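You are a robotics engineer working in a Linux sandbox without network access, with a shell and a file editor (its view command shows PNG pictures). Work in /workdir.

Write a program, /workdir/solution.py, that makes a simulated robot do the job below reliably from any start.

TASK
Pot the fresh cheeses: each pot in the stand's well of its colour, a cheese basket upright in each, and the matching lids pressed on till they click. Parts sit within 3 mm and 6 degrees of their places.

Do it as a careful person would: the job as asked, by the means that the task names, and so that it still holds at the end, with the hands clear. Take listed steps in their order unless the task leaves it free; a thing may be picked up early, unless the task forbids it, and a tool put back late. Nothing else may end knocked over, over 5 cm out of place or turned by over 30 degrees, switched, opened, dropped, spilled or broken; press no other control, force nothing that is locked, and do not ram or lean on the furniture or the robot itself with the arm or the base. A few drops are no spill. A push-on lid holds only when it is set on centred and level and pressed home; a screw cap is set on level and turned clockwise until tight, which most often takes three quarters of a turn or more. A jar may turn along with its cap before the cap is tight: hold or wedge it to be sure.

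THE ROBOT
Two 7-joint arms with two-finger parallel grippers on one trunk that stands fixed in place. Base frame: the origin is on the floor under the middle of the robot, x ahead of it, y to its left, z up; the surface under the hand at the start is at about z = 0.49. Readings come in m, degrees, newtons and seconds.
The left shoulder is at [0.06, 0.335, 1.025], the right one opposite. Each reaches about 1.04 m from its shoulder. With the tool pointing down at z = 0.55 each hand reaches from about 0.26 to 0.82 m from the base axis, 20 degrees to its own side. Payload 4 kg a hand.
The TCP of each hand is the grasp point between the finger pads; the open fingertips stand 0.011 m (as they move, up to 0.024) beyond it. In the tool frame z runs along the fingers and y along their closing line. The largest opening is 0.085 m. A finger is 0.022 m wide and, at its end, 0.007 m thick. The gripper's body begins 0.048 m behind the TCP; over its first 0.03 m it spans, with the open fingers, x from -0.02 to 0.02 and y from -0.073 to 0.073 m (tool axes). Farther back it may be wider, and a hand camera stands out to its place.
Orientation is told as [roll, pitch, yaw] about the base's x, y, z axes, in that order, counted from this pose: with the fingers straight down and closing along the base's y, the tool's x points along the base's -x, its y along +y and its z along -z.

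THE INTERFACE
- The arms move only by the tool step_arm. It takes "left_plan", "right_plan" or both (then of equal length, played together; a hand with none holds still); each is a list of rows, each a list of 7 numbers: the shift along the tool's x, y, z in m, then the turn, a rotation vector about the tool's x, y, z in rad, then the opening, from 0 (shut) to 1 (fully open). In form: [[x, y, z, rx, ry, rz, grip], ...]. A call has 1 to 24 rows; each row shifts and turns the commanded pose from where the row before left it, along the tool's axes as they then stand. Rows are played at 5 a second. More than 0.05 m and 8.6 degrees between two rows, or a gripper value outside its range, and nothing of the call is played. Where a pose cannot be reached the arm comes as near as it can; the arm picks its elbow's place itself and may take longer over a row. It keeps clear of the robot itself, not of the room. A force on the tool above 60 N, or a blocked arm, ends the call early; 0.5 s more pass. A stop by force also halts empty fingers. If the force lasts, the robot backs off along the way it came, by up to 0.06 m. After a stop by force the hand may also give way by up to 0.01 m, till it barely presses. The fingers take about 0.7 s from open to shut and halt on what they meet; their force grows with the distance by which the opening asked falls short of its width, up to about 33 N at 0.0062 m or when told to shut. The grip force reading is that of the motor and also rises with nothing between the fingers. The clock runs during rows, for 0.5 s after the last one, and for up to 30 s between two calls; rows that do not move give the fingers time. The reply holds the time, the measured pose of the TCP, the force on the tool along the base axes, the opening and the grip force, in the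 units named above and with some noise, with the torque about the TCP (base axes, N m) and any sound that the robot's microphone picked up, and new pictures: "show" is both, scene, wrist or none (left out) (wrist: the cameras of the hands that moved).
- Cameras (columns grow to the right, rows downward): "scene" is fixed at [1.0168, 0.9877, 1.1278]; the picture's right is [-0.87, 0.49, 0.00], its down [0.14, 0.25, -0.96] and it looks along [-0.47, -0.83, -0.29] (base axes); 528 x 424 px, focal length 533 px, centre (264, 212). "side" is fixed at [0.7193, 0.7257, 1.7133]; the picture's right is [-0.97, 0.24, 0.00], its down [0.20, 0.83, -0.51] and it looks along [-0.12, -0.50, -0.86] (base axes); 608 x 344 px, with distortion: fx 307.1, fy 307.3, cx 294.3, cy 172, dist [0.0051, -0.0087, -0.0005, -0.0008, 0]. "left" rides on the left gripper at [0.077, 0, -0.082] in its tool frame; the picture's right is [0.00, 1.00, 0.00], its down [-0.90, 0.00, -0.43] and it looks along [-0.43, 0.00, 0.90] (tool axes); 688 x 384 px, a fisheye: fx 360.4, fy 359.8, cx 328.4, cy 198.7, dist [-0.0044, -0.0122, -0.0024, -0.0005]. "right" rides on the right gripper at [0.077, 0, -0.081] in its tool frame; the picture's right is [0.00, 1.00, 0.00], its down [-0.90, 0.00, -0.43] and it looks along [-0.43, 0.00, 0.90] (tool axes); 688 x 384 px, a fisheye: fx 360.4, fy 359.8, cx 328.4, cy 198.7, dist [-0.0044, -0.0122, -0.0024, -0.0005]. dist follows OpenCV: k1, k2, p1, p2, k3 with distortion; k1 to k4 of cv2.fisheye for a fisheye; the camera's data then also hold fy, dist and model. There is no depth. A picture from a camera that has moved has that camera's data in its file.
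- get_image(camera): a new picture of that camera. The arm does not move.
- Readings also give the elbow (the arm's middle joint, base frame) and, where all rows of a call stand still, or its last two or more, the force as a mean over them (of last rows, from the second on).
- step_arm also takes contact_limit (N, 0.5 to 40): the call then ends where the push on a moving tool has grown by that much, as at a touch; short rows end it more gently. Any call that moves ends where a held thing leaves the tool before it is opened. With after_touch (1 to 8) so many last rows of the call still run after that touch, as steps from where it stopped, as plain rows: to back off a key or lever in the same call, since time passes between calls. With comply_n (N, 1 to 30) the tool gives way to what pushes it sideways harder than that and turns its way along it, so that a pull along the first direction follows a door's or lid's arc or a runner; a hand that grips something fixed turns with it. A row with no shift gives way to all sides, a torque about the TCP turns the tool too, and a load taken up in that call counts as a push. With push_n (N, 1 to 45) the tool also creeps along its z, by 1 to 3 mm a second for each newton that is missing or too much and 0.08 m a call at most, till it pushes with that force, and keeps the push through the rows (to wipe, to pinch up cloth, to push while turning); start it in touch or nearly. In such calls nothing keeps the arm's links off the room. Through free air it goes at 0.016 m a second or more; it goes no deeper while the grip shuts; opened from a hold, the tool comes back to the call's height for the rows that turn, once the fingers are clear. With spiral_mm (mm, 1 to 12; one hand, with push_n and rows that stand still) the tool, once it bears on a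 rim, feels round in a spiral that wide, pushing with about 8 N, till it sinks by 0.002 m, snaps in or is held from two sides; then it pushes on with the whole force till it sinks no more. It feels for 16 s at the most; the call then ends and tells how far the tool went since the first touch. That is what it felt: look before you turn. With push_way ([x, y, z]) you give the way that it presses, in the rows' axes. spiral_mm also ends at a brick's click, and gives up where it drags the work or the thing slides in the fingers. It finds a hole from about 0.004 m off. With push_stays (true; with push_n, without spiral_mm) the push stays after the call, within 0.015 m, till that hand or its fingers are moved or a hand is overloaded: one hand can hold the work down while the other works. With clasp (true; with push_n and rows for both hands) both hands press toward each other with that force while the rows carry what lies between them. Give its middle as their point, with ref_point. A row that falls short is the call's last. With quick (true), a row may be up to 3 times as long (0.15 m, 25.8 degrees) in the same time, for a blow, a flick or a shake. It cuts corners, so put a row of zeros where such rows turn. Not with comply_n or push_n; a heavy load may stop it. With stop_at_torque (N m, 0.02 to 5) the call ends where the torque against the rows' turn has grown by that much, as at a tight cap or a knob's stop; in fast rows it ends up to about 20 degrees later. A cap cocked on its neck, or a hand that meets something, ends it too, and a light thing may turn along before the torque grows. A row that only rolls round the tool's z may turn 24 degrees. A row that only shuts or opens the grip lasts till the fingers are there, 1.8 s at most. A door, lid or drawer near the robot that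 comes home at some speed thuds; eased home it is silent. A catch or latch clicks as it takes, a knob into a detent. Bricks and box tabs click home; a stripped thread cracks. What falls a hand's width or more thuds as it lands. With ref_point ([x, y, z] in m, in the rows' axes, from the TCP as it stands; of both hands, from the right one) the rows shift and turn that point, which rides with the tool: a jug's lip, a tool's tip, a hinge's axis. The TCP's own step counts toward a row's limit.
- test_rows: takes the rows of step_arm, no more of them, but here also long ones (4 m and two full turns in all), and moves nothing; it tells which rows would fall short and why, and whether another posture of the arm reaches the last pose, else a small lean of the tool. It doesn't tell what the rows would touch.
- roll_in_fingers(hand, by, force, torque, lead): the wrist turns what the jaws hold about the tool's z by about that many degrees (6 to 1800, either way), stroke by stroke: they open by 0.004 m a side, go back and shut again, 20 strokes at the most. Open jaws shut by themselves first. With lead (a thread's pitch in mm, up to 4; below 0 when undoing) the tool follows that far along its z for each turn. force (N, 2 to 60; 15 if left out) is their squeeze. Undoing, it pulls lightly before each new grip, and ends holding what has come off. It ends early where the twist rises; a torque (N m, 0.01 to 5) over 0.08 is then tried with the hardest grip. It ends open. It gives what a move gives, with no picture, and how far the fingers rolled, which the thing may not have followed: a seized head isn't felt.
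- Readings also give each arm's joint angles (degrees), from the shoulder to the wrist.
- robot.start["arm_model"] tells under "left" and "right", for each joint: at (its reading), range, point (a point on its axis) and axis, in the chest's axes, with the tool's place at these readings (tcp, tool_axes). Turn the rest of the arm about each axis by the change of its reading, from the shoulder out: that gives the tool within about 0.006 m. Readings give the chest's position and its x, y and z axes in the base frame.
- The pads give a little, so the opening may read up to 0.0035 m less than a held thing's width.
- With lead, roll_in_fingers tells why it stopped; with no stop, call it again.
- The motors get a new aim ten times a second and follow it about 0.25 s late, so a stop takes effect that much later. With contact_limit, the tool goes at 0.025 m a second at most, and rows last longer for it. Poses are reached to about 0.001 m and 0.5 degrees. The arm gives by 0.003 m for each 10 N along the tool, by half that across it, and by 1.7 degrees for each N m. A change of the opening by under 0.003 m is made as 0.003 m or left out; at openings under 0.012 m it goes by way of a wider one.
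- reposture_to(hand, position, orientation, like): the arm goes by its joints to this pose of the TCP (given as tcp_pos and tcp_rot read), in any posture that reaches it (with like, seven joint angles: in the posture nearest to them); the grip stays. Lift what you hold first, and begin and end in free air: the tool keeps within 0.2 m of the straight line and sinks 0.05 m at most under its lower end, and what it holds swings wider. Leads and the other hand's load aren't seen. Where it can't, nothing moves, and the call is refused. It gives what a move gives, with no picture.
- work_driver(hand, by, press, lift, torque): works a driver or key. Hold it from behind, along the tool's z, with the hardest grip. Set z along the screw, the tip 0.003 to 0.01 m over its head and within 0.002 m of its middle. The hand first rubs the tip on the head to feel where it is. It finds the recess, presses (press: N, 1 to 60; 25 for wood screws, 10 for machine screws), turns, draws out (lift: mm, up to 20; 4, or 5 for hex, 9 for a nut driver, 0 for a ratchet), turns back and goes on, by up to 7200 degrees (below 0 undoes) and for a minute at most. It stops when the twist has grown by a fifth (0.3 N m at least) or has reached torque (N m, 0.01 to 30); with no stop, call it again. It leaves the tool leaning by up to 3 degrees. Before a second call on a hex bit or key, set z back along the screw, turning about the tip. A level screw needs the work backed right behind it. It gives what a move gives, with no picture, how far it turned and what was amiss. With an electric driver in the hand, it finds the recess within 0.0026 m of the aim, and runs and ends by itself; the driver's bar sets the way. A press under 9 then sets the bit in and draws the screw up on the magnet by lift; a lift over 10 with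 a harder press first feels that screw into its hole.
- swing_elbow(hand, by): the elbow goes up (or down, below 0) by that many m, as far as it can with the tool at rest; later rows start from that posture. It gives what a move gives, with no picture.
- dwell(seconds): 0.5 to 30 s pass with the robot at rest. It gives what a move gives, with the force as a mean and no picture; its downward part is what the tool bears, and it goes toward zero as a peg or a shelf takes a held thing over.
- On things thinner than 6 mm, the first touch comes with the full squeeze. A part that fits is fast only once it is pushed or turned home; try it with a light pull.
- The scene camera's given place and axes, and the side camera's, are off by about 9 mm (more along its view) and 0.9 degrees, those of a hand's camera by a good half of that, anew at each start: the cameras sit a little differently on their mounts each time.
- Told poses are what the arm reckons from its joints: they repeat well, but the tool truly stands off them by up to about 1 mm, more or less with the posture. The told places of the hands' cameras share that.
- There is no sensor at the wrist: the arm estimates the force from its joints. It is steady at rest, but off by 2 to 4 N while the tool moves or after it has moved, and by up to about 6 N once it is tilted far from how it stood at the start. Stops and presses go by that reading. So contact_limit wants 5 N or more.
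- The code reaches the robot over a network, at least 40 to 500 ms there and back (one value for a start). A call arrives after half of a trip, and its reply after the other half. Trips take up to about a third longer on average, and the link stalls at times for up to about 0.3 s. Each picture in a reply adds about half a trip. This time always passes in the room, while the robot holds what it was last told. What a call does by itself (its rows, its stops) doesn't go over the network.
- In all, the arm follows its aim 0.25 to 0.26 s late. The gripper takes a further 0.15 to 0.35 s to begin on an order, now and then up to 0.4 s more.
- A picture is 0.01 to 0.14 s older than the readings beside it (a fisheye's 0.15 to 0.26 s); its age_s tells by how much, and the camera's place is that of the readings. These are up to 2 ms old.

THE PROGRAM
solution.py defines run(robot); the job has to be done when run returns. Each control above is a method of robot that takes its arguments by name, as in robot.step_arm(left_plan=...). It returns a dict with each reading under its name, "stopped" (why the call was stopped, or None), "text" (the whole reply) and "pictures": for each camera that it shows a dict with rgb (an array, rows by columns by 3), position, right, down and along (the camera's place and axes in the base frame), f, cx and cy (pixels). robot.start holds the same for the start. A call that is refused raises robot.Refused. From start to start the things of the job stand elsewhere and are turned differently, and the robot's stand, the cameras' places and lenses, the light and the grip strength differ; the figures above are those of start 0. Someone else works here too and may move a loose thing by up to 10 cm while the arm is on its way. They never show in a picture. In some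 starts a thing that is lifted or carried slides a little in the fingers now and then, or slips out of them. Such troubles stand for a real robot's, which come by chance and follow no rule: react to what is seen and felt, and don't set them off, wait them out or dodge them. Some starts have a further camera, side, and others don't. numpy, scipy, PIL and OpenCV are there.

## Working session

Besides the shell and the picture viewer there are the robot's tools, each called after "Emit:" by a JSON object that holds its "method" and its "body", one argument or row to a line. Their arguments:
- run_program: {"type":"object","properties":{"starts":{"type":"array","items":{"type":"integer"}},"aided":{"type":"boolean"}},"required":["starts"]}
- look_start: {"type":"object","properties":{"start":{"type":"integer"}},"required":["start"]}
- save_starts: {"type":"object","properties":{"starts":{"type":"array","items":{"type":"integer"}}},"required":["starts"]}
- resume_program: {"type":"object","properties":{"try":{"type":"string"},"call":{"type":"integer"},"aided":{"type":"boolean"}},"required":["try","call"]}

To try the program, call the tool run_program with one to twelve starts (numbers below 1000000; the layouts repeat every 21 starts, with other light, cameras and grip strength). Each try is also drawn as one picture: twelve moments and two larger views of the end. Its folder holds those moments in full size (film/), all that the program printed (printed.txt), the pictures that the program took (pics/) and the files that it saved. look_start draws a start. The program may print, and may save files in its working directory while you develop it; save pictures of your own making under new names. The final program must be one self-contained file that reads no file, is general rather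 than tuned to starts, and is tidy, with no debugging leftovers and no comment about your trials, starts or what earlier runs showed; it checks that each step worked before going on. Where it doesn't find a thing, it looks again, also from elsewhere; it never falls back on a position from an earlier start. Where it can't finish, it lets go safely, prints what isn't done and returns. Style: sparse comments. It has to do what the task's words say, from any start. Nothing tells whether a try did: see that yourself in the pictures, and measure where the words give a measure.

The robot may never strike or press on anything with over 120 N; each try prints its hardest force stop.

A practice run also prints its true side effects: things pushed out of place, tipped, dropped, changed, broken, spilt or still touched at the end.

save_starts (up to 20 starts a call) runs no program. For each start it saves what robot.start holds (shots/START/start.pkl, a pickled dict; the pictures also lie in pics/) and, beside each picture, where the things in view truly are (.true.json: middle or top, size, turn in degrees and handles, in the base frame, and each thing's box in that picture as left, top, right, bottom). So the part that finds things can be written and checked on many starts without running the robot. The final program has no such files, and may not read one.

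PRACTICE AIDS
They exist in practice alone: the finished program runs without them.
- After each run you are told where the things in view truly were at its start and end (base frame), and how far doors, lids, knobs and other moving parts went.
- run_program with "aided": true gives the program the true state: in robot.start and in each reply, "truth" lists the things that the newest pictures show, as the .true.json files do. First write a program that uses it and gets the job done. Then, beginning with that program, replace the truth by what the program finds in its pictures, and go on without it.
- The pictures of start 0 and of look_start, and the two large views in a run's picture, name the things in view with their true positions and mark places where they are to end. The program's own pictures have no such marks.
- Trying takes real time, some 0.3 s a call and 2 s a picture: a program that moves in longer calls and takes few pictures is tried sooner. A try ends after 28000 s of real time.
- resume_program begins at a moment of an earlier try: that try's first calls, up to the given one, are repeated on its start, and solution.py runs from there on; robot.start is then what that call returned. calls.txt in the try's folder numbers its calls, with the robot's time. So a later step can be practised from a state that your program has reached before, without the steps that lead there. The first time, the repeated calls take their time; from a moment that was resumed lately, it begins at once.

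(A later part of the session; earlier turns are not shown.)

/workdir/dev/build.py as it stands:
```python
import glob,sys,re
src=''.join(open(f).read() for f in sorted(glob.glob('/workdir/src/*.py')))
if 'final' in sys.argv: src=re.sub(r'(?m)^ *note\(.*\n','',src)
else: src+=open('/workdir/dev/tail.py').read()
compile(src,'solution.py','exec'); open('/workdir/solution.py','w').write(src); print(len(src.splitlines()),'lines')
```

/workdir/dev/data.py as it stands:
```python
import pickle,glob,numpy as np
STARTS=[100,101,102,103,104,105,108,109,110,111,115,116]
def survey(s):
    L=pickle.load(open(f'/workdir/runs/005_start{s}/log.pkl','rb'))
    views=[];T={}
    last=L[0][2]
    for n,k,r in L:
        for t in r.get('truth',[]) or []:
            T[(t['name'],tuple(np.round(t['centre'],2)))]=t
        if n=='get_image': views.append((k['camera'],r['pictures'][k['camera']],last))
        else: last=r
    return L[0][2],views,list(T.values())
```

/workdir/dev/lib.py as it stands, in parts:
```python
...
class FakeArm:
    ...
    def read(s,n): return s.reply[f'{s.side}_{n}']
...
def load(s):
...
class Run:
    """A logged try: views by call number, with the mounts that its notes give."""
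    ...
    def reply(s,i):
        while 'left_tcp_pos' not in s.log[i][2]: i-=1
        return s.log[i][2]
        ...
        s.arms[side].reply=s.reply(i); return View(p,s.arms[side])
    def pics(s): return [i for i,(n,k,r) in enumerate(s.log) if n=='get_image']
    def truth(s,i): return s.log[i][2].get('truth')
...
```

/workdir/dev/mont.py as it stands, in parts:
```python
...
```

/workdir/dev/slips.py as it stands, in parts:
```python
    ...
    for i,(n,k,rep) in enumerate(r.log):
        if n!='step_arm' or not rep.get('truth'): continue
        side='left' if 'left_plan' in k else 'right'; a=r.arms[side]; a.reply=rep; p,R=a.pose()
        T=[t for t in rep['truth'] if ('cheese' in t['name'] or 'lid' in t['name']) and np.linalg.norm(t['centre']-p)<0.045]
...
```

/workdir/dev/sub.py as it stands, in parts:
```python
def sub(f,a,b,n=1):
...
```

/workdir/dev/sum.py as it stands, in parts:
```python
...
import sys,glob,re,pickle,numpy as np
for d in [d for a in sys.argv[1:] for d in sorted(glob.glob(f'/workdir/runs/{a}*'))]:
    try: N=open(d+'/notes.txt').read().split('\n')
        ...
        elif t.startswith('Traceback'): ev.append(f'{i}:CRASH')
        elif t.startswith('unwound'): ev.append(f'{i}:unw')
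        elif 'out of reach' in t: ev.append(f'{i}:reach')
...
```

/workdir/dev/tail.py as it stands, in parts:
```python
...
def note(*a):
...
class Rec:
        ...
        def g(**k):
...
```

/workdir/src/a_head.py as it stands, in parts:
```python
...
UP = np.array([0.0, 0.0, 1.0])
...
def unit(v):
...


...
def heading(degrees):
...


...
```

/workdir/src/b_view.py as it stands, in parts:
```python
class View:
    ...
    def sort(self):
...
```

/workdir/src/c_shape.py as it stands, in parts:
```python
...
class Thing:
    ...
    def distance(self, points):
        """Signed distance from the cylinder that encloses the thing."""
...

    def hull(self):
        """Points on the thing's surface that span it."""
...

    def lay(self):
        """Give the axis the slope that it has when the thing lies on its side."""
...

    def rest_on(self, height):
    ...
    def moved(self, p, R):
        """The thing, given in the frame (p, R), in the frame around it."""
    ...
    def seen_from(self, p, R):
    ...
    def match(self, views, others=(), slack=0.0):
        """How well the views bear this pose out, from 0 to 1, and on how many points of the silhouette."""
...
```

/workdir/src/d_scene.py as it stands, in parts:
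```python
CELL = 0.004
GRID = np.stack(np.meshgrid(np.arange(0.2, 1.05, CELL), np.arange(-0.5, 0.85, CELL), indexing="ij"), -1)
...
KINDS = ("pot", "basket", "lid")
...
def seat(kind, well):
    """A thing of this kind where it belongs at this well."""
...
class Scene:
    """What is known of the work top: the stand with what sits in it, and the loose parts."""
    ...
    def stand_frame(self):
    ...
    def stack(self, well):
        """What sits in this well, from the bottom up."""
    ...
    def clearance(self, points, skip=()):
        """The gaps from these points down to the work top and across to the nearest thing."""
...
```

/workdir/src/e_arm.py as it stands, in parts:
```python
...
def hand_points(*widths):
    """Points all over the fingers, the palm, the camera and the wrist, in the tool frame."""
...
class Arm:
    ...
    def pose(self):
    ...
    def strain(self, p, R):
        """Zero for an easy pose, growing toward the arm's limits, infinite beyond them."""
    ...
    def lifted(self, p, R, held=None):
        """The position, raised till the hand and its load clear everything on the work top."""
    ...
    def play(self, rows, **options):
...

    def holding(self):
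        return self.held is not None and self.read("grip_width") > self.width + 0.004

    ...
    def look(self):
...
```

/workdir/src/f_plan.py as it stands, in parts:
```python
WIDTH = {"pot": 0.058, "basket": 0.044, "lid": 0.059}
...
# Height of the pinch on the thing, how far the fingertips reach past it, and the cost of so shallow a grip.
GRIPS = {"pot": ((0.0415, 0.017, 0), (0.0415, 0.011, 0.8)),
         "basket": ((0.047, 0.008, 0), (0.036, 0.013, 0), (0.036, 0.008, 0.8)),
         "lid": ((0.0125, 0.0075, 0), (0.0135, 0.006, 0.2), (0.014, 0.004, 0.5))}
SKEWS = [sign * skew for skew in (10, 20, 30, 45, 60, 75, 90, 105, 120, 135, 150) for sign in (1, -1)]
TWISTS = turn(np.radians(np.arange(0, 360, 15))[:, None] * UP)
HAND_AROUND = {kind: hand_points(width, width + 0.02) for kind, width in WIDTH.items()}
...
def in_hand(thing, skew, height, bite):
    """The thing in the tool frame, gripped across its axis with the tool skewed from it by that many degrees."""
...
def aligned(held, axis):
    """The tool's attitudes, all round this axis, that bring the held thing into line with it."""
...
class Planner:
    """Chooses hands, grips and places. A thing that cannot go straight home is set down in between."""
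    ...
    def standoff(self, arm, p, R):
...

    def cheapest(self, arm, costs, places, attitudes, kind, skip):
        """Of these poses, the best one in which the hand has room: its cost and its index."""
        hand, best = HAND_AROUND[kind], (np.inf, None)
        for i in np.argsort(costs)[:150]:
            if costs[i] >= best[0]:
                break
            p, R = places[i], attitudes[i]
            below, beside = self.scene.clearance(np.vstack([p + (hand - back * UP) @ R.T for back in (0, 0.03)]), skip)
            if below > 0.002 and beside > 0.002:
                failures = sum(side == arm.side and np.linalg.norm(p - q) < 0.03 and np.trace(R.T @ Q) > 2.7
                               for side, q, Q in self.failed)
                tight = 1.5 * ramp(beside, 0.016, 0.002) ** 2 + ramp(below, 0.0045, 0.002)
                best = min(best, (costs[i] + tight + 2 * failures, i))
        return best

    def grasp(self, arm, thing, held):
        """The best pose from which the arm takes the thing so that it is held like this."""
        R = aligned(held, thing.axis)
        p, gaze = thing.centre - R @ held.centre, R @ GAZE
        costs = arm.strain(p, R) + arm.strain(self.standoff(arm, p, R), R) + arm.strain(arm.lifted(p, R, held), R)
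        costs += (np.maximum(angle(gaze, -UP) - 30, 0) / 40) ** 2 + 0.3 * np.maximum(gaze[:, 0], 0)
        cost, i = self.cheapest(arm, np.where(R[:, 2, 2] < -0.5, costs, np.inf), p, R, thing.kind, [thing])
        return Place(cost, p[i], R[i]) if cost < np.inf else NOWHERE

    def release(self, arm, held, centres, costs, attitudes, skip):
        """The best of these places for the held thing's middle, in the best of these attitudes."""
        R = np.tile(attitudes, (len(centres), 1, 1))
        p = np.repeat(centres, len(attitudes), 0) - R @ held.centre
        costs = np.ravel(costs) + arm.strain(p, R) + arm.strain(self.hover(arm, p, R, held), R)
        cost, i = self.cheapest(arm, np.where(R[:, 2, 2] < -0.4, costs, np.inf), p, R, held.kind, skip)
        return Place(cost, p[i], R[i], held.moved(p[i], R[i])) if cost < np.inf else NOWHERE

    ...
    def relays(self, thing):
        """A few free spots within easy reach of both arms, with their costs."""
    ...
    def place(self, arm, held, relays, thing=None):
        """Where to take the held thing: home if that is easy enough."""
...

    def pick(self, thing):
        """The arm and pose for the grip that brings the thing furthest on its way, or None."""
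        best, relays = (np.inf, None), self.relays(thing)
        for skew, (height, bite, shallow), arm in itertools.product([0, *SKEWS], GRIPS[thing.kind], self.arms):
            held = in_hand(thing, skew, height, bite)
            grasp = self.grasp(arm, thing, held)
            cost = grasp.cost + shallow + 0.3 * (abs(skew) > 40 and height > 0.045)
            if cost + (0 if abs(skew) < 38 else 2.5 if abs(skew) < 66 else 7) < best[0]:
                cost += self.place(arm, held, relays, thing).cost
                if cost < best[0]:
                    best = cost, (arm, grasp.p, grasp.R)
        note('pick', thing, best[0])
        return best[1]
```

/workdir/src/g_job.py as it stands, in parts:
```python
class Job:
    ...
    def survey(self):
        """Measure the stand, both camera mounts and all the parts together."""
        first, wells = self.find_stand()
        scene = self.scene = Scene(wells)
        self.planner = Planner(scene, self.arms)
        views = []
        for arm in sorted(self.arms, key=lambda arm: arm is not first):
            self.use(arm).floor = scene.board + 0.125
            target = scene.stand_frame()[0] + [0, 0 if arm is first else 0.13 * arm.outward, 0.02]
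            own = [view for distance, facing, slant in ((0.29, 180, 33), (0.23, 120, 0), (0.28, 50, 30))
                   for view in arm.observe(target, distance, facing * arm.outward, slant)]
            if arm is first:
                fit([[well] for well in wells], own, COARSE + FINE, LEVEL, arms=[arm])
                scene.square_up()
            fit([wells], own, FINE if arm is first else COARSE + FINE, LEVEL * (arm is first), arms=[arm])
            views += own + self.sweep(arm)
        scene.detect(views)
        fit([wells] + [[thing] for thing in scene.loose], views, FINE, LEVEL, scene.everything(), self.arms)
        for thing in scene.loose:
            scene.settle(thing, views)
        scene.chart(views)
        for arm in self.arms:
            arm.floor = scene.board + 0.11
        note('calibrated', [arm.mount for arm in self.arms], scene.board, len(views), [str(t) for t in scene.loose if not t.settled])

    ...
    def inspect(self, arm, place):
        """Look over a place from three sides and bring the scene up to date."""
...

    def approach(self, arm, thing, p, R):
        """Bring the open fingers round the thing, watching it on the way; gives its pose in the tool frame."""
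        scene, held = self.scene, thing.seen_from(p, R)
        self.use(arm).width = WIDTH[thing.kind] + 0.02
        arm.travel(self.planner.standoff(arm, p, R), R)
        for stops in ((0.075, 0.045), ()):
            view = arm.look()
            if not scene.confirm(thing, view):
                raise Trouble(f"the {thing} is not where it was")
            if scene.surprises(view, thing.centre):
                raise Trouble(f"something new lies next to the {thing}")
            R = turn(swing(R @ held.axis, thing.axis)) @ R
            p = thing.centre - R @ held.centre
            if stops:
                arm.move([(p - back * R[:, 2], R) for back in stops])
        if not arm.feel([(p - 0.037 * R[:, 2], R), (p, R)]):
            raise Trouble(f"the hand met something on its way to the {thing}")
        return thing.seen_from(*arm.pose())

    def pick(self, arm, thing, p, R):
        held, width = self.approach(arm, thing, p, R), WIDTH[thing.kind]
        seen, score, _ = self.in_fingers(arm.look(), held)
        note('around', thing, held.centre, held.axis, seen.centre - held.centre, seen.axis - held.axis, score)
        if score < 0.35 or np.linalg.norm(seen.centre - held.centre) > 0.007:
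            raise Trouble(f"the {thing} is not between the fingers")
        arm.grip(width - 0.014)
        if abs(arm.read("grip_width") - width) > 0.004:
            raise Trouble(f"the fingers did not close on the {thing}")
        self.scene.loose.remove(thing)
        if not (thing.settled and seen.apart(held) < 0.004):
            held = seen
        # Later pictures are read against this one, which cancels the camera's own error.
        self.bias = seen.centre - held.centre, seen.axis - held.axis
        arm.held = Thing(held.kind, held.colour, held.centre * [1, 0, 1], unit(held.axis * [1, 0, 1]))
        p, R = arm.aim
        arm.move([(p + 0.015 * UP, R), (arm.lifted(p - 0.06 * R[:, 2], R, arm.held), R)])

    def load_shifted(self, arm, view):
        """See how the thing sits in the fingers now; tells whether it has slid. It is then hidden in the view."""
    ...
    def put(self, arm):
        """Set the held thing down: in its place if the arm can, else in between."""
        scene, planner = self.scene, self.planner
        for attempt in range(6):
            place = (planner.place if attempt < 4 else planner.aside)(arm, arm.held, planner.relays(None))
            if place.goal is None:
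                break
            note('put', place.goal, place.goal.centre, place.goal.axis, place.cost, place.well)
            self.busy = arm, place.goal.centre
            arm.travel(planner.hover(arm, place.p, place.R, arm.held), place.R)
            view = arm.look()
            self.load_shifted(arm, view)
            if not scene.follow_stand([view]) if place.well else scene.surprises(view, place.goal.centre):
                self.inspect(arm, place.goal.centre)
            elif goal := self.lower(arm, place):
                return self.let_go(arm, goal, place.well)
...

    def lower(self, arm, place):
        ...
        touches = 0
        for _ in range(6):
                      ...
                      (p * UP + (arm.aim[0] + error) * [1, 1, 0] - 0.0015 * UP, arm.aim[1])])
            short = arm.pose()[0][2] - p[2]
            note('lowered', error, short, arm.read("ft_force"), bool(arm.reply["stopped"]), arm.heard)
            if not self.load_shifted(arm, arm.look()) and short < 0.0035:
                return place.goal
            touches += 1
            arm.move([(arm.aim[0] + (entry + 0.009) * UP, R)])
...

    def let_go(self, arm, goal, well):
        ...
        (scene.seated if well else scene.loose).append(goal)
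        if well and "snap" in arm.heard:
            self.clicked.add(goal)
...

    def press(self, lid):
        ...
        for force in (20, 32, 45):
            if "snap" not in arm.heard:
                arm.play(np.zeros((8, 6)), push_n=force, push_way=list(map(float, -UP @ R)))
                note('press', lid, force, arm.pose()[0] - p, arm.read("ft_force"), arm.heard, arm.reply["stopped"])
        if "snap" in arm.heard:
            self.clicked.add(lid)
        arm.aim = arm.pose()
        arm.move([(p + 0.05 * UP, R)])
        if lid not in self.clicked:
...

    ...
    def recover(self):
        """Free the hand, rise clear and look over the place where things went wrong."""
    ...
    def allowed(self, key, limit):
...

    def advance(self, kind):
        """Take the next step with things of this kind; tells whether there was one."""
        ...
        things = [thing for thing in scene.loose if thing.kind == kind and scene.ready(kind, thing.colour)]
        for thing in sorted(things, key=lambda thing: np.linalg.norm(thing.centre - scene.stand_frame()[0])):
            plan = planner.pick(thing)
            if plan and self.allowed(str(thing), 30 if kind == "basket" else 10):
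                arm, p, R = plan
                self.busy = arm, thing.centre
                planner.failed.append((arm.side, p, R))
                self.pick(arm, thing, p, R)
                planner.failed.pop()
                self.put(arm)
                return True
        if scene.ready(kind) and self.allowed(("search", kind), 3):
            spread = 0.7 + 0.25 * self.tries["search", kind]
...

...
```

View /workdir/v/a.png

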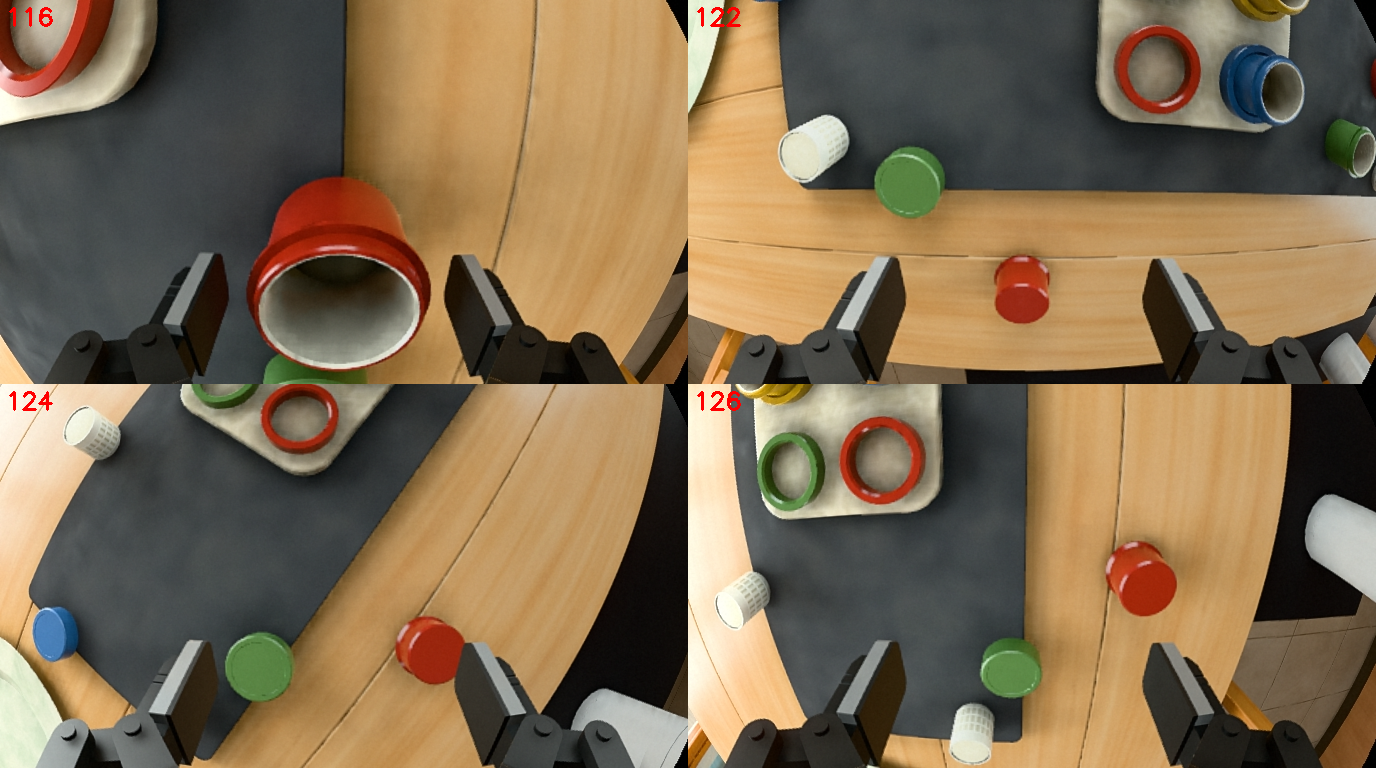

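```bash
cd /workdir; cat > /tmp/t.py <<'EOF'
exec(open('/workdir/dev/lib.py').read())
rows=[]
for d in sorted(glob.glob('/workdir/runs/00[89]*')):
    r=Run(d.split('/')[-1]); kind=None
    for l in r.notes.split('\n'):
        m=re.match(r'\[(\d+) \d+\] put ([a-z ]+) \[(.*?)\].* (\S+)$',l)
        if m: kind=m[2]; well=m[4]; goal=np.array(m[3].split(),float)
        m=re.match(r'\[(\d+) \d+\] lowered \[.*?\] (\S+) (\[.*?\]) (\w+) ?(.*)',l)
        if m and well!='None':
            i=int(m[1]); t=min([t for t in r.truth(i) if kind.split()[-1] in t['name'] and 'stand' not in t['name'] and (kind.endswith('lid')==t['name'].endswith('lid'))],key=lambda t:np.linalg.norm(t['centre']-goal))
            rows.append((kind.split()[-1],d[-3:],i,round(float(m[2])*1000,1),eval(m[3])[2],m[4],m[5],t['centre'][2],t['tilt'],np.round((t['centre']-goal)[:2]*1000)))
for k in ('pot','basket','lid'):
    a=[x for x in rows if x[0]==k]; print(k,len(a),'short',np.percentile([x[3] for x in a if x[5]=='False'],[0,50,90,100]),'z',np.percentile([x[7] for x in a if x[5]=='False'],[0,50,100]),'F',np.percentile([x[4] for x in a if x[5]=='False'],[0,50,100]))
    for x in a:
        if x[5]=='True' or x[6]: print('  ',*x[1:])
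EOF
python3 /tmp/t.py; grep -h "stopped in row 5 (right hand): the force" runs/009_start261/calls.txt | head -1 | cut -c1-500; python3 - <<'EOF'
import pickle
L=pickle.load(open('/workdir/runs/009_start261/log.pkl','rb')); print(L[233][2]['stopped'])
EOF
```

```text
pot 78 short [-0.4  0.4  0.7  1.6] z [0.823 0.823 0.824] F [0.8 3.5 6.1]
   211 82 0.4 3.9 True  0.823 0 [ 0. -1.]
   229 65 0.2 2.0 True  0.823 0 [-0. -0.]
   229 89 3.7 0.6 True  0.824 2 [-1. -1.]
   233 70 0.1 0.4 True  0.823 0 [ 0. -1.]
   264 67 0.7 1.6 True  0.823 0 [-0. -0.]
basket 72 short [-2.3  -1.35 -0.9  -0.3 ] z [0.833 0.839 0.843] F [-3.6  0.1  3.7]
lid 86 short [-0.4  1.6  2.5  3.4] z [0.853 0.854 0.855] F [1.1  4.45 7.5 ]
   211 233 2.1 2.9 True  0.854 0 [ 0. -1.]
   211 286 -0.3 2.0 True heard: snap 0.853 0 [1. 0.]
   216 310 1.9 1.8 True  0.854 0 [ 0. -1.]
   216 337 2.1 2.5 True  0.854 0 [ 0. -2.]
   233 219 0.8 2.9 True heard: snap 0.853 1 [ 0. -1.]
   233 236 1.4 3.1 True  0.854 0 [ 1. -1.]
   238 237 1.9 1.8 True  0.854 0 [2. 0.]
   238 264 1.3 1.4 True  0.854 0 [ 1. -1.]
   252 232 1.7 1.8 True  0.854 0 [ 0. -2.]
   252 259 0.2 2.6 False heard: snap 0.853 1 [ 3. -0.]
   252 315 1.9 1.0 True  0.854 0 [ 1. -3.]
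   257 243 1.8 2.2 True  0.854 0 [1. 0.]
   257 282 1.8 0.2 True  0.854 1 [-2.  1.]
   259 261 0.9 2.1 True heard: snap 0.853 1 [1. 0.]
   259 290 1.7 4.7 True  0.854 1 [ 1. -0.]
   259 318 2.1 0.7 True  0.854 0 [ 0. -0.]
   260 201 1.8 1.2 True  0.854 0 [1. 1.]
   261 215 0.6 1.0 True heard: snap 0.853 0 [-0.  1.]
   261 233 4.2 -1.4 True heard: snap 0.856 1 [0. 0.]
   263 354 1.8 0.9 True  0.854 1 [-0.  0.]
   265 236 4.6 -0.7 True  0.857 0 [3. 0.]
   265 241 4.6 -1.6 True  0.858 1 [ 3. -1.]
   265 249 0.9 1.5 True  0.854 0 [0. 1.]
   265 276 4.9 -0.7 True  0.857 2 [2. 1.]
   265 281 3.8 -3.2 True heard: snap 0.856 1 [1. 1.]
   265 453 3.4 1.3 True  0.855 4 [-0. -0.]
   266 224 5.9 0.9 True  0.859 2 [ 2. -1.]
   266 229 4.5 1.0 True  0.858 2 [1. 0.]
   266 263 1.9 2.2 True  0.854 1 [ 0. -0.]
   267 203 1.5 1.9 True  0.854 1 [ 1. -1.]
   267 229 -0.4 1.2 True heard: snap 0.853 1 [ 2. -2.]
   267 247 1.5 2.5 True  0.854 0 [1. 0.]
   270 352 1.6 1.4 True  0.854 1 [ 0. -1.]
   270 379 5.7 -0.6 True  0.858 1 [ 3. -1.]
   270 384 1.3 2.4 True  0.854 1 [ 2. -1.]
stopped in row 5 (right hand): the force on the tool changed by as much as was asked; the commanded pose now lies on the row's line, as far along as the tool got
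```

```bash
cd /workdir; cat > dev/drops.py <<'EOF'
exec(open('/workdir/dev/lib.py').read())
for d in [d for a in sys.argv[1:] for d in sorted(glob.glob(f'/workdir/runs/{a}*'))]:
    r=Run(d.split('/')[-1]); g=None
    for i,(n,k,rep) in enumerate(r.log):
        if n=='get_image' and 'heard' in rep.get('text',''): print('heard in picture',d,i)
        if n!='step_arm': continue
        side='left' if 'left_plan' in k else 'right'
        if len(k[side+'_plan'])==1 and rep[side+'_grasp_force']>15: g=rep['time_s'],np.array(rep[side+'_tcp_pos'])
        if 'left the tool' in (rep.get('stopped') or ''):
            p=np.array(rep[side+'_tcp_pos']); P=[t for t in r.truth(i-1) if 'stand' not in t['name'] and 'board' not in t['name']]
            t0=min(P,key=lambda t:np.linalg.norm(np.array(t['centre'])-r.reply(i-1)[side+'_tcp_pos']))
            Q=[t for t in r.truth(i+4) if t['name']==t0['name'] and all(o is t0 or np.linalg.norm(np.subtract(o['centre'],t['centre']))>0.004 for o in P)]
            print(d[-12:],i,t0['name'],'after %.1fs'%(rep['time_s']-g[0]),'moved',np.round(p-g[1],2),'at',np.round(p,2),'->',[(t['centre'],t['tilt']) for t in Q])
EOF
python3 dev/drops.py 006 007 008 009
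```

```text
007_start230 177 cheese basket after 1.6s moved [-0.01 -0.    0.11] at [0.69 0.53 0.96] -> [([0.631, 0.513, 0.806], 90)]
008_start211 162 cheese basket after 1.8s moved [-0.01  0.03  0.11] at [ 0.69 -0.11  0.95] -> [([0.697, -0.125, 0.813], 0)]
008_start211 178 cheese basket after 1.8s moved [-0.02  0.01  0.11] at [ 0.67 -0.12  0.96] -> [([0.686, -0.059, 0.806], 90)]
008_start232 43 blue cheese pot after 1.5s moved [0.   0.   0.11] at [0.55 0.03 0.94] -> [([0.552, 0.038, 0.809], 0)]
009_start263 244 green pot lid after 4.0s moved [ 0.09 -0.11  0.13] at [0.53 0.33 0.93] -> [([0.532, 0.348, 0.795], 0)]
009_start264 118 red cheese pot after 1.6s moved [-0.    0.    0.11] at [0.45 0.38 0.94] -> [([0.348, 0.381, 0.795], 180)]
009_start264 262 cheese basket after 1.8s moved [-0.    0.    0.11] at [0.5  0.56 0.95] -> [([0.513, 0.494, 0.806], 90)]
009_start264 278 cheese basket after 1.8s moved [-0.   -0.04  0.11] at [0.51 0.42 0.92] -> [([0.494, 0.42, 0.813], 0)]
009_start270 236 cheese basket after 7.1s moved [-0.18  0.39  0.14] at [0.42 0.06 0.94] -> [([0.391, 0.177, 0.792], 90)]
```

```bash
cd /workdir; cat dev/t3.py; grep -n "HAND_AROUND\|WIDTH\[" src/*.py | cut -c1-140
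```

```text
exec(open('/workdir/dev/lib.py').read())
import time
class RB: pass
for s in (list(map(int,sys.argv[1:])) or STARTS):
    wells,loose,ground,room,_=pickle.load(open(f'/workdir/dev/sc{s}.pkl','rb'))
    rb=RB(); rb.start=survey(s)[0]
    arms=[Arm(rb,'left'),Arm(rb,'right')]
    sc=Scene(wells); sc.loose=loose; sc.ground=ground; sc.room=room
    for a in arms: a.floor=sc.board+0.11
    pl=Planner(sc,arms); t0=time.time(); out=[]
    for kind in KINDS:
        for it in range(20):
            things=sorted([t for t in sc.loose if t.kind==kind],key=lambda t:np.linalg.norm(t.centre-sc.stand_frame()[0]))
            if not things: break
            t1=time.time()
            thing,plan=next(((t,p) for t in things if (p:=pl.pick(t))),(None,None))
            if not plan: out.append(f'NOPLAN {[(str(t),t.centre,t.axis) for t in things]}'); break
            arm,p,R=plan; held=thing.seen_from(p,R); sc.loose.remove(thing)
            cost,p2,R2,goal,home=pl.place(arm,held,pl.relays(None))
            (sc.seated if home else sc.loose).append(goal)
            out.append(f"{str(thing):11s} {thing.centre[:2]} tilt {angle(thing.axis,UP):3.0f} {arm.side[0]} skew {angle(held.axis,-UP):3.0f} lean {angle(R[:,2],-UP):3.0f} z{held.centre[2]*1000:.0f} strain {arm.strain(p,R):.1f} -> {'HOME' if home else goal.centre} tilt {angle(goal.axis,UP):3.0f} lean {angle(R2[:,2],-UP):3.0f} cost {cost:.1f} t {time.time()-t1:.1f}")
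    print('==',s,s%21,len(out),'moves',round(time.time()-t0,1))
    for o in out:
        if len(sys.argv)>1 or 'NOPLAN' in o: print(o)
src/f_plan.py:11:HAND_AROUND = {kind: hand_points(width, width + 0.02) for kind, width in WIDTH.items()}
src/f_plan.py:21:    pinch = (fingertip(WIDTH[thing.kind]) - bite) * UP
src/f_plan.py:34:    width = WIDTH[held.kind]
src/f_plan.py:54:        hand, best = HAND_AROUND[kind], (np.inf, None)
src/g_job.py:86:        self.use(arm).width = WIDTH[thing.kind] + 0.02
src/g_job.py:103:        held, width = self.approach(arm, thing, p, R), WIDTH[thing.kind]
src/g_job.py:186:        arm.grip(WIDTH[goal.kind] + 0.016)
```

```bash
cd /workdir; cat > /tmp/e.py <<'EOF'
import sys; sys.path.insert(0,'/workdir/dev')
from sub import *
sub('src/f_plan.py','''SKEWS = [''','''FOOT_GRIPS = {"pot": ((0.016, 0.011, 0),), "basket": ((0.02, 0.012, 0),), "lid": ((0.007, 0.0075, 0), (0.005, 0.005, 0.5))}
SKEWS = [''')
sub('src/f_plan.py','''        for skew, (height, bite, shallow), arm in itertools.product([0, *SKEWS], GRIPS[thing.kind], self.arms):''','''        grips = (FOOT_GRIPS if thing.axis[2] < -0.5 else GRIPS)[thing.kind]
        for skew, (height, bite, shallow), arm in itertools.product([0, *SKEWS], grips, self.arms):''')
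sub('src/g_job.py','''if abs(arm.read("grip_width") - width) > 0.004:''','''if not -0.009 < arm.read("grip_width") - width < 0.004:''')
EOF
python3 /tmp/e.py; cat > dev/t10.py <<'EOF'
"""Offline: a thing lands at random; can the planner bring it home?"""
exec(open('/workdir/dev/lib.py').read())
import time
class RB: pass
rng=np.random.default_rng(int(sys.argv[1])); stat=collections.defaultdict(list); t00=time.time()
while time.time()-t00<float(sys.argv[2]):
    s=rng.choice([100,101,102,103,104,105,108,109,110,111,115,116])
    wells,loose,ground,room,_=pickle.load(open(f'/workdir/dev/sc{s}.pkl','rb'))
    rb=RB(); rb.start=survey(s)[0]; arms=[Arm(rb,'left'),Arm(rb,'right')]
    sc=Scene(wells); sc.ground=ground; sc.room=room
    for a in arms: a.floor=sc.board+0.11
    loose=[Thing(t.kind,t.colour,t.centre,t.axis) for t in loose]
    thing=loose[rng.integers(len(loose))]; k=KINDS.index(thing.kind)
    sc.seated=[seat(kind,w) for kind in KINDS[:k] for w in wells]; sc.loose=[t for t in loose if KINDS.index(t.kind)>=k and t is not thing]
    state=rng.choice(sys.argv[3:] or ['up','lying','inverted']); 
    for _ in range(200):
        c=thing.centre+np.append(rng.normal(0,0.06,2),0); ax={'up':UP,'inverted':-UP,'lying':heading(rng.uniform(0,360))}[state]
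        t=Thing(thing.kind,thing.colour,c,ax)
        if state=='lying': t.lay()
        t.rest_on(sc.table); H=t.hull(); cells=np.round((H[:,:2]-GRID[0,0])/CELL).astype(int); g=ground[tuple(np.clip(cells,0,np.array(GRID.shape[:2])-1).T)]
        if np.ptp(g)>0.001 or g.max()>0.02: continue
        t.rest_on(sc.table+g[0]); below,beside=sc.clearance(t.hull())
        if below>-0.001 and beside>0: break
    else: continue
    sc.loose.append(t); pl=Planner(sc,arms); t0=t; steps=0; ok=False
    while steps<6:
        plan=pl.pick(t)
        if not plan: break
        arm,p,R=plan; held=t.seen_from(p,R); sc.loose.remove(t); place=pl.place(arm,held,pl.relays(None)); steps+=1
        if place.well: ok=True; break
        t=place.goal; sc.loose.append(t)
    stat[t0.kind,state].append(steps if ok else -1)
    if not ok: print('FAIL',s,t0.kind,state,t0.centre,t0.axis,'gap %.3f'%beside,'steps',steps,t.centre if steps else '')
for k,v in sorted(stat.items()): print(*k,dict(collections.Counter(v)))
EOF
export OMP_NUM_THREADS=1 OPENBLAS_NUM_THREADS=1
(python3 dev/t10.py 1 200 inverted >/tmp/a & python3 dev/t10.py 2 200 up lying > /tmp/b; wait); tail -n 25 /tmp/a /tmp/b
```

```text
==> /tmp/a <==
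basket inverted {3: 48, 2: 24}
lid inverted {3: 51, 2: 25}
pot inverted {3: 41, 2: 30}

==> /tmp/b <==
FAIL 104 pot lying [0.825 0.176 0.799] [0.278 0.958 0.074] gap 0.079 steps 0 
FAIL 109 basket lying [ 0.576 -0.088  0.807] [-0.082 -0.997  0.   ] gap 0.001 steps 0 
FAIL 103 basket lying [0.891 0.444 0.79 ] [0.318 0.948 0.   ] gap 0.144 steps 0 
FAIL 102 lid lying [ 0.94  -0.027  0.799] [ 0.85  -0.527  0.   ] gap 0.209 steps 0 
FAIL 110 pot lying [0.79  0.352 0.798] [ 0.314 -0.946  0.074] gap 0.101 steps 0 
FAIL 105 lid lying [0.703 0.594 0.799] [0.754 0.656 0.   ] gap 0.264 steps 0 
FAIL 101 basket lying [0.897 0.428 0.791] [-0.075 -0.997  0.   ] gap 0.053 steps 0 
FAIL 104 basket lying [0.79  0.531 0.793] [0.061 0.998 0.   ] gap 0.120 steps 0 
FAIL 100 basket lying [0.611 0.45  0.806] [0.908 0.42  0.   ] gap 0.011 steps 0 
FAIL 116 basket lying [0.591 0.382 0.808] [-0.783  0.621  0.   ] gap 0.008 steps 0 
basket lying {3: 25, 2: 32, -1: 6}
basket up {1: 50, 2: 1}
lid lying {2: 56, 3: 11, -1: 2}
lid up {1: 66}
pot lying {1: 12, 2: 36, -1: 2, 3: 14}
pot up {1: 59}
```

```bash
cd /workdir; cat > dev/t11.py <<'EOF'
exec(open('/workdir/dev/lib.py').read())
class RB: pass
for l in open(sys.argv[1]):
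    m=re.match(r'FAIL (\d+) (\w+) \w+ \[(.*?)\] \[(.*?)\]',l)
    if not m: continue
    s=int(m[1]); wells,loose,ground,room,_=pickle.load(open(f'/workdir/dev/sc{s}.pkl','rb'))
    rb=RB(); rb.start=survey(s)[0]; arms=[Arm(rb,'left'),Arm(rb,'right')]
    sc=Scene(wells); sc.ground=ground; sc.room=room
    for a in arms: a.floor=sc.board+0.11
    t=Thing(m[2],'white' if m[2]=='basket' else 'red',np.array(m[3].split(),float),unit(np.array(m[4].split(),float))); k=KINDS.index(t.kind)
    sc.seated=[seat(kind,w) for kind in KINDS[:k] for w in wells]; sc.loose=[Thing(o.kind,o.colour,o.centre,o.axis) for o in loose if KINDS.index(o.kind)>=k]
    sc.loose=[o for o in sc.loose if o.distance(t.hull()).min()>0]; pl=Planner(sc,arms); rows=[]
    for skew,(h,b,_),arm in itertools.product(SKEWS,GRIPS[t.kind],arms):
        held=in_hand(t,skew,h,b); R=aligned(held,t.axis); p=t.centre-R@held.centre
        c=np.stack([arm.strain(p,R),arm.strain(pl.standoff(arm,p,R),R),arm.strain(arm.lifted(p,R,held),R)])
        for i in np.nonzero(R[:,2,2]<-.5)[0]:
            if c[0,i]<np.inf: rows.append((skew,arm.side[0],np.isfinite(c[:,i]).all(),*sc.clearance(np.vstack([p[i]+(HAND_AROUND[t.kind]-back*UP)@R[i].T for back in (0,.03)]),[t])))
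    ok=[r for r in rows if r[2]]; best=lambda rs:max(rs,key=lambda r:min(r[3:]),default=None)
    f=lambda r:r and (r[0],r[1],round(r[3]*1000,1),round(r[4]*1000,1))
    print(l[5:50],'| reach',len(rows),len(ok),'best',f(best(ok)),'any',f(best(rows)))
EOF
python3 dev/t11.py /tmp/b
```

```text
104 pot lying [0.825 0.176 0.799] [0.278 0.95 | reach 46 24 best (-90, 'l', np.float64(0.7), np.float64(41.4)) any (-90, 'l', np.float64(8.6), np.float64(51.4))
109 basket lying [ 0.576 -0.088  0.807] [-0.0 | reach 227 181 best (60, 'r', np.float64(-3.2), np.float64(-8.9)) any (60, 'r', np.float64(-3.2), np.float64(-8.9))
103 basket lying [0.891 0.444 0.79 ] [0.318 0 | reach 34 27 best (-105, 'l', np.float64(-1.7), np.float64(25.0)) any (-90, 'l', np.float64(0.7), np.float64(25.2))
102 lid lying [ 0.94  -0.027  0.799] [ 0.85   | reach 24 15 best (135, 'r', np.float64(-1.7), np.float64(35.3)) any (-135, 'l', np.float64(7.8), np.float64(60.5))
110 pot lying [0.79  0.352 0.798] [ 0.314 -0. | reach 48 36 best (-135, 'l', np.float64(1.6), np.float64(40.0)) any (120, 'l', np.float64(6.3), np.float64(19.3))
105 lid lying [0.703 0.594 0.799] [0.754 0.65 | reach 72 60 best (105, 'l', np.float64(-1.4), np.float64(172.0)) any (105, 'l', np.float64(-1.4), np.float64(172.0))
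101 basket lying [0.897 0.428 0.791] [-0.075  | reach 33 33 best (90, 'l', np.float64(-3.5), np.float64(3.8)) any (90, 'l', np.float64(-3.5), np.float64(3.8))
104 basket lying [0.79  0.531 0.793] [0.061 0 | reach 65 54 best (-75, 'l', np.float64(-2.2), np.float64(-0.7)) any (-75, 'l', np.float64(-2.2), np.float64(-0.7))
100 basket lying [0.611 0.45  0.806] [0.908 0 | reach 129 104 best (-105, 'l', np.float64(-0.6), np.float64(-5.2)) any (-105, 'l', np.float64(-0.6), np.float64(-5.2))
116 basket lying [0.591 0.382 0.808] [-0.783  | reach 150 114 best (90, 'l', np.float64(-5.3), np.float64(-6.4)) any (90, 'l', np.float64(-5.3), np.float64(-6.4))
```

```bash
cd /workdir; cat > /tmp/e.py <<'EOF'
import sys; sys.path.insert(0,'/workdir/dev')
from sub import *
f='src/f_plan.py'
sub(f,'''((0.0415, 0.017, 0), (0.0415, 0.011, 0.8)),''','''((0.0415, 0.017, 0), (0.0415, 0.011, 0.8), (0.0415, 0.005, 3)),''')
sub(f,'''(0.036, 0.008, 0.8)),''','''(0.036, 0.008, 0.8), (0.036, 0.004, 3), (0.02, 0.005, 3)),''')
sub(f,'np.arange(0, 360, 15))[:, None] * UP)','np.arange(0, 360, 10))[:, None] * UP)')
sub(f,'''HAND_AROUND = {kind: hand_points(width, width + 0.02) for kind, width in WIDTH.items()}''','''ROOMY, TIGHT = 0.02, 0.008
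HAND_AROUND = {(kind, spare): hand_points(WIDTH[kind], WIDTH[kind] + spare) for kind in KINDS for spare in (ROOMY, TIGHT)}''')
sub(f,'def cheapest(self, arm, costs, places, attitudes, kind, skip):','def cheapest(self, arm, costs, places, attitudes, hand, skip):')
sub(f,'hand, best = HAND_AROUND[kind], (np.inf, None)','best = np.inf, None')
sub(f,'def grasp(self, arm, thing, held):','def grasp(self, arm, thing, held, spare):')
sub(f,'''        cost, i = self.cheapest(arm, np.where(R[:, 2, 2] < -0.5, costs, np.inf), p, R, thing.kind, [thing])''','''        costs[R[:, 2, 2] > -0.5] = np.inf
        cost, i = self.cheapest(arm, costs, p, R, HAND_AROUND[thing.kind, spare], [thing])''')
sub(f,'''        cost, i = self.cheapest(arm, np.where(R[:, 2, 2] < -0.4, costs, np.inf), p, R, held.kind, skip)''','''        costs[R[:, 2, 2] > -0.4] = np.inf
        cost, i = self.cheapest(arm, costs, p, R, HAND_AROUND[held.kind, ROOMY], skip)''')
sub(f,'def pick(self, thing):','def pick(self, thing, spare):')
sub(f,'grasp = self.grasp(arm, thing, held)','grasp = self.grasp(arm, thing, held, spare)')
g='src/g_job.py'
sub(g,'def approach(self, arm, thing, p, R):','def approach(self, arm, thing, p, R, spare):')
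sub(g,'WIDTH[thing.kind] + 0.02\n','WIDTH[thing.kind] + spare\n')
sub(g,'def pick(self, arm, thing, p, R):','def pick(self, arm, thing, p, R, spare):')
sub(g,'self.approach(arm, thing, p, R), WIDTH','self.approach(arm, thing, p, R, spare), WIDTH')
sub(g,'''        for thing in sorted(things, key=lambda thing: np.linalg.norm(thing.centre - scene.stand_frame()[0])):
            plan = planner.pick(thing)
            if plan and self.allowed(str(thing), 30 if kind == "basket" else 10):
                arm, p, R = plan
                self.busy = arm, thing.centre
                planner.failed.append((arm.side, p, R))
                self.pick(arm, thing, p, R)
                planner.failed.pop()
                self.put(arm)
                return True
''','''        things.sort(key=lambda thing: np.linalg.norm(thing.centre - scene.stand_frame()[0]))
        if any(self.carry(thing, spare) for spare in (ROOMY, TIGHT) for thing in things):
            return True
        for gap, other in sorted(((thing.distance(other.hull()).min(), other) for thing in things for other in scene.loose
                                  if other not in things), key=lambda pair: pair[0]):
            if gap < 0.05 and self.allowed(("make room", kind), 4) and self.carry(other, ROOMY):
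                return True
''')
sub(g,'''    def advance(self, kind):''','''    def carry(self, thing, spare):
        """Take the thing a step on its way, opening the fingers this much wider than it; tells whether that can be done."""
        plan = self.planner.pick(thing, spare)
        if not (plan and self.allowed(str(thing), 40 if thing.kind == "basket" else 14)):
            return False
        arm, p, R = plan
        self.busy = arm, thing.centre
        self.planner.failed.append((arm.side, p, R))
        self.pick(arm, thing, p, R, spare)
        self.planner.failed.pop()
        self.put(arm)
        return True

    def advance(self, kind):''')
sub(g,'''        scene, planner = self.scene, self.planner
        for lid in scene.seated:''','''        scene = self.scene
        for lid in scene.seated:''')
sub('dev/t10.py','plan=pl.pick(t)','plan=pl.pick(t,ROOMY) or pl.pick(t,TIGHT)')
sub('dev/t11.py','HAND_AROUND[t.kind]','HAND_AROUND[t.kind,TIGHT]')
sub('dev/t3.py','pl.pick(t)','pl.pick(t,ROOMY)')
EOF
python3 /tmp/e.py; export OMP_NUM_THREADS=1 OPENBLAS_NUM_THREADS=1
(python3 dev/t10.py 3 240 lying >/tmp/a & python3 dev/t10.py 2 240 lying > /tmp/b; wait); cat /tmp/a /tmp/b > /tmp/c; grep -v FAIL /tmp/c; python3 dev/t11.py /tmp/c | sed 's/np.float64//g'
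```

```text
basket lying {2: 40, 3: 18, -1: 1}
lid lying {2: 68, 3: 13}
pot lying {2: 38, 1: 13, 3: 13, -1: 4}
basket lying {2: 44, 3: 28, -1: 2}
lid lying {2: 47, 3: 14, -1: 1}
pot lying {2: 41, -1: 5, 3: 18, 1: 17}
103 basket lying [0.967 0.126 0.79 ] [-0.083  | reach 29 20 best (-75, 'l', (-6.4), (74.3)) any (-90, 'l', (-3.7), (81.2))
105 pot lying [ 0.564 -0.002  0.811] [-0.979  | reach 419 328 best (90, 'l', (5.1), (2.4)) any (-90, 'r', (5.1), (2.4))
102 pot lying [0.755 0.297 0.812] [-0.22   0. | reach 169 129 best (135, 'l', (-2.0), (-2.1)) any (135, 'l', (-2.0), (-2.1))
103 pot lying [0.648 0.095 0.81 ] [-0.965  0. | reach 304 254 best (60, 'l', (-0.4), (-2.2)) any (60, 'l', (-0.4), (-2.2))
100 pot lying [0.665 0.365 0.811] [-0.847 -0. | reach 209 156 best (45, 'l', (-1.1), (-3.0)) any (45, 'l', (-1.1), (-3.0))
104 pot lying [0.706 0.1   0.813] [-0.922 -0. | reach 268 213 best (90, 'l', (0.8), (1.6)) any (90, 'l', (0.8), (1.6))
103 lid lying [0.941 0.649 0.797] [ 0.129 -0. | reach 12 4 best (75, 'l', (-2.5), (20.8)) any (90, 'l', (-0.5), (22.5))
101 pot lying [0.656 0.356 0.81 ] [0.166 0.98 | reach 227 160 best (-60, 'l', (1.4), (-0.4)) any (-60, 'l', (1.4), (-0.4))
100 pot lying [0.597 0.397 0.811] [ 0.297 -0. | reach 245 174 best (135, 'l', (-3.1), (-8.3)) any (135, 'l', (-3.1), (-8.3))
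109 basket lying [ 0.512 -0.114  0.807] [ 0.3 | reach 651 486 best (75, 'r', (10.8), (-0.4)) any (75, 'r', (10.8), (-0.4))
100 pot lying [0.61  0.354 0.811] [-0.891  0. | reach 193 139 best (60, 'l', (-1.9), (-0.8)) any (60, 'l', (-1.9), (-0.8))
100 pot lying [0.616 0.307 0.811] [-0.891 -0. | reach 297 223 best (105, 'l', (1.9), (-0.0)) any (120, 'l', (4.3), (0.3))
101 basket lying [0.946 0.357 0.791] [-0.445  | reach 71 54 best (90, 'l', (-4.9), (-4.6)) any (90, 'l', (-4.9), (-4.6))
```

```bash
cd /workdir; cat > /tmp/e.py <<'EOF'
import sys; sys.path.insert(0,'/workdir/dev')
from sub import *
g='src/g_job.py'
sub(g,'''            short = arm.pose()[0][2] - p[2]
            note('lowered', error, short, arm.read("ft_force"), bool(arm.reply["stopped"]), arm.heard)
            if not self.load_shifted(arm, arm.look()) and short < 0.0035:
                return place.goal
''','''            note('lowered', error, arm.pose()[0][2] - p[2], arm.read("ft_force"), bool(arm.reply["stopped"]), arm.heard)
            if place.well and arm.held.kind != "basket" and not arm.snapped() and 0.0035 < arm.pose()[0][2] - p[2] < entry + 0.002:
                arm.push(10, spiral_mm=4)
                note('spiral', arm.pose()[0] - p, arm.reply["stopped"])
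            if arm.snapped() or not self.load_shifted(arm, arm.look()) and arm.pose()[0][2] - p[2] < 0.0035:
                return place.goal
''')
sub(g,'if well and "snap" in arm.heard:','if well and arm.snapped():')
sub(g,'''            if "snap" not in arm.heard:
                arm.play(np.zeros((8, 6)), push_n=force, push_way=list(map(float, -UP @ R)))''','''            if not arm.snapped():
                arm.push(force)''')
sub(g,'''        if "snap" in arm.heard:
            self.clicked.add(lid)
        arm.aim = arm.pose()
''','''        if arm.snapped():
            self.clicked.add(lid)
''')
sub('src/e_arm.py','''    def holding(self):''','''    def push(self, force, **options):
        """Press straight down on what the hand or its load touches."""
        self.play(np.zeros((8, 6)), push_n=force, push_way=list(map(float, -UP @ self.aim[1])), **options)
        self.aim = self.pose()

    def snapped(self):
        return "snap" in self.heard

    def holding(self):''')
sub('dev/build.py',"else: src+=open('/workdir/dev/tail.py').read()","else: src+=open('/workdir/dev/tail.py').read()+''.join(open(f'/workdir/dev/x_{a}.py').read() for a in sys.argv[1:])")
sub('dev/sum.py',"        elif t.startswith('unwound')","        elif t.startswith(('DROP','FLIP','spiral','NUDGE')): ev.append(f'{i}:{t[:34]}')\n        elif t.startswith('unwound')")
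EOF
python3 /tmp/e.py
cat > dev/x_flip.py <<'EOF'

# test: turn a lid and a basket over by telling the planner that they are upside down; nudge some placements off centre
_rng = np.random.default_rng(1)
_survey = Job.survey
def survey(self):
    _survey(self); sc = self.scene; mid = sc.stand_frame()[0]
    for kind in ('lid', 'basket'):
        t = min((t for t in sc.loose if t.kind == kind and t.settled and t.axis[2] > .9), key=lambda t: np.linalg.norm(t.centre - mid))
        t.axis = -UP; note('FLIP', t)
        try:
            while t.axis[2] < 0.9:
                assert self.carry(t, ROOMY); t = sc.loose[-1]
        except Trouble as e:
            note('TROUBLE', e); self.recover(); continue
        sc.loose.remove(t); self.inspect(self.busy[0], t.centre); note('FLIP done', sc.loose[-1], sc.loose[-1].axis)
Job.survey = survey
_feel = Arm.feel
def feel(self, way):
    if self.held and len(way) == 2 and self.held.kind != 'basket' and self.held.moved(*self.aim).axis[2] > .99 and _rng.random() < 0.5:
        d = 0.003 * heading(_rng.uniform(0, 360)); note('NUDGE', self.held); way = [(p + d, R) for p, R in way]
    return _feel(self, way)
Arm.feel = feel
EOF
python3 dev/build.py flip
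```

```text
1356 lines
```

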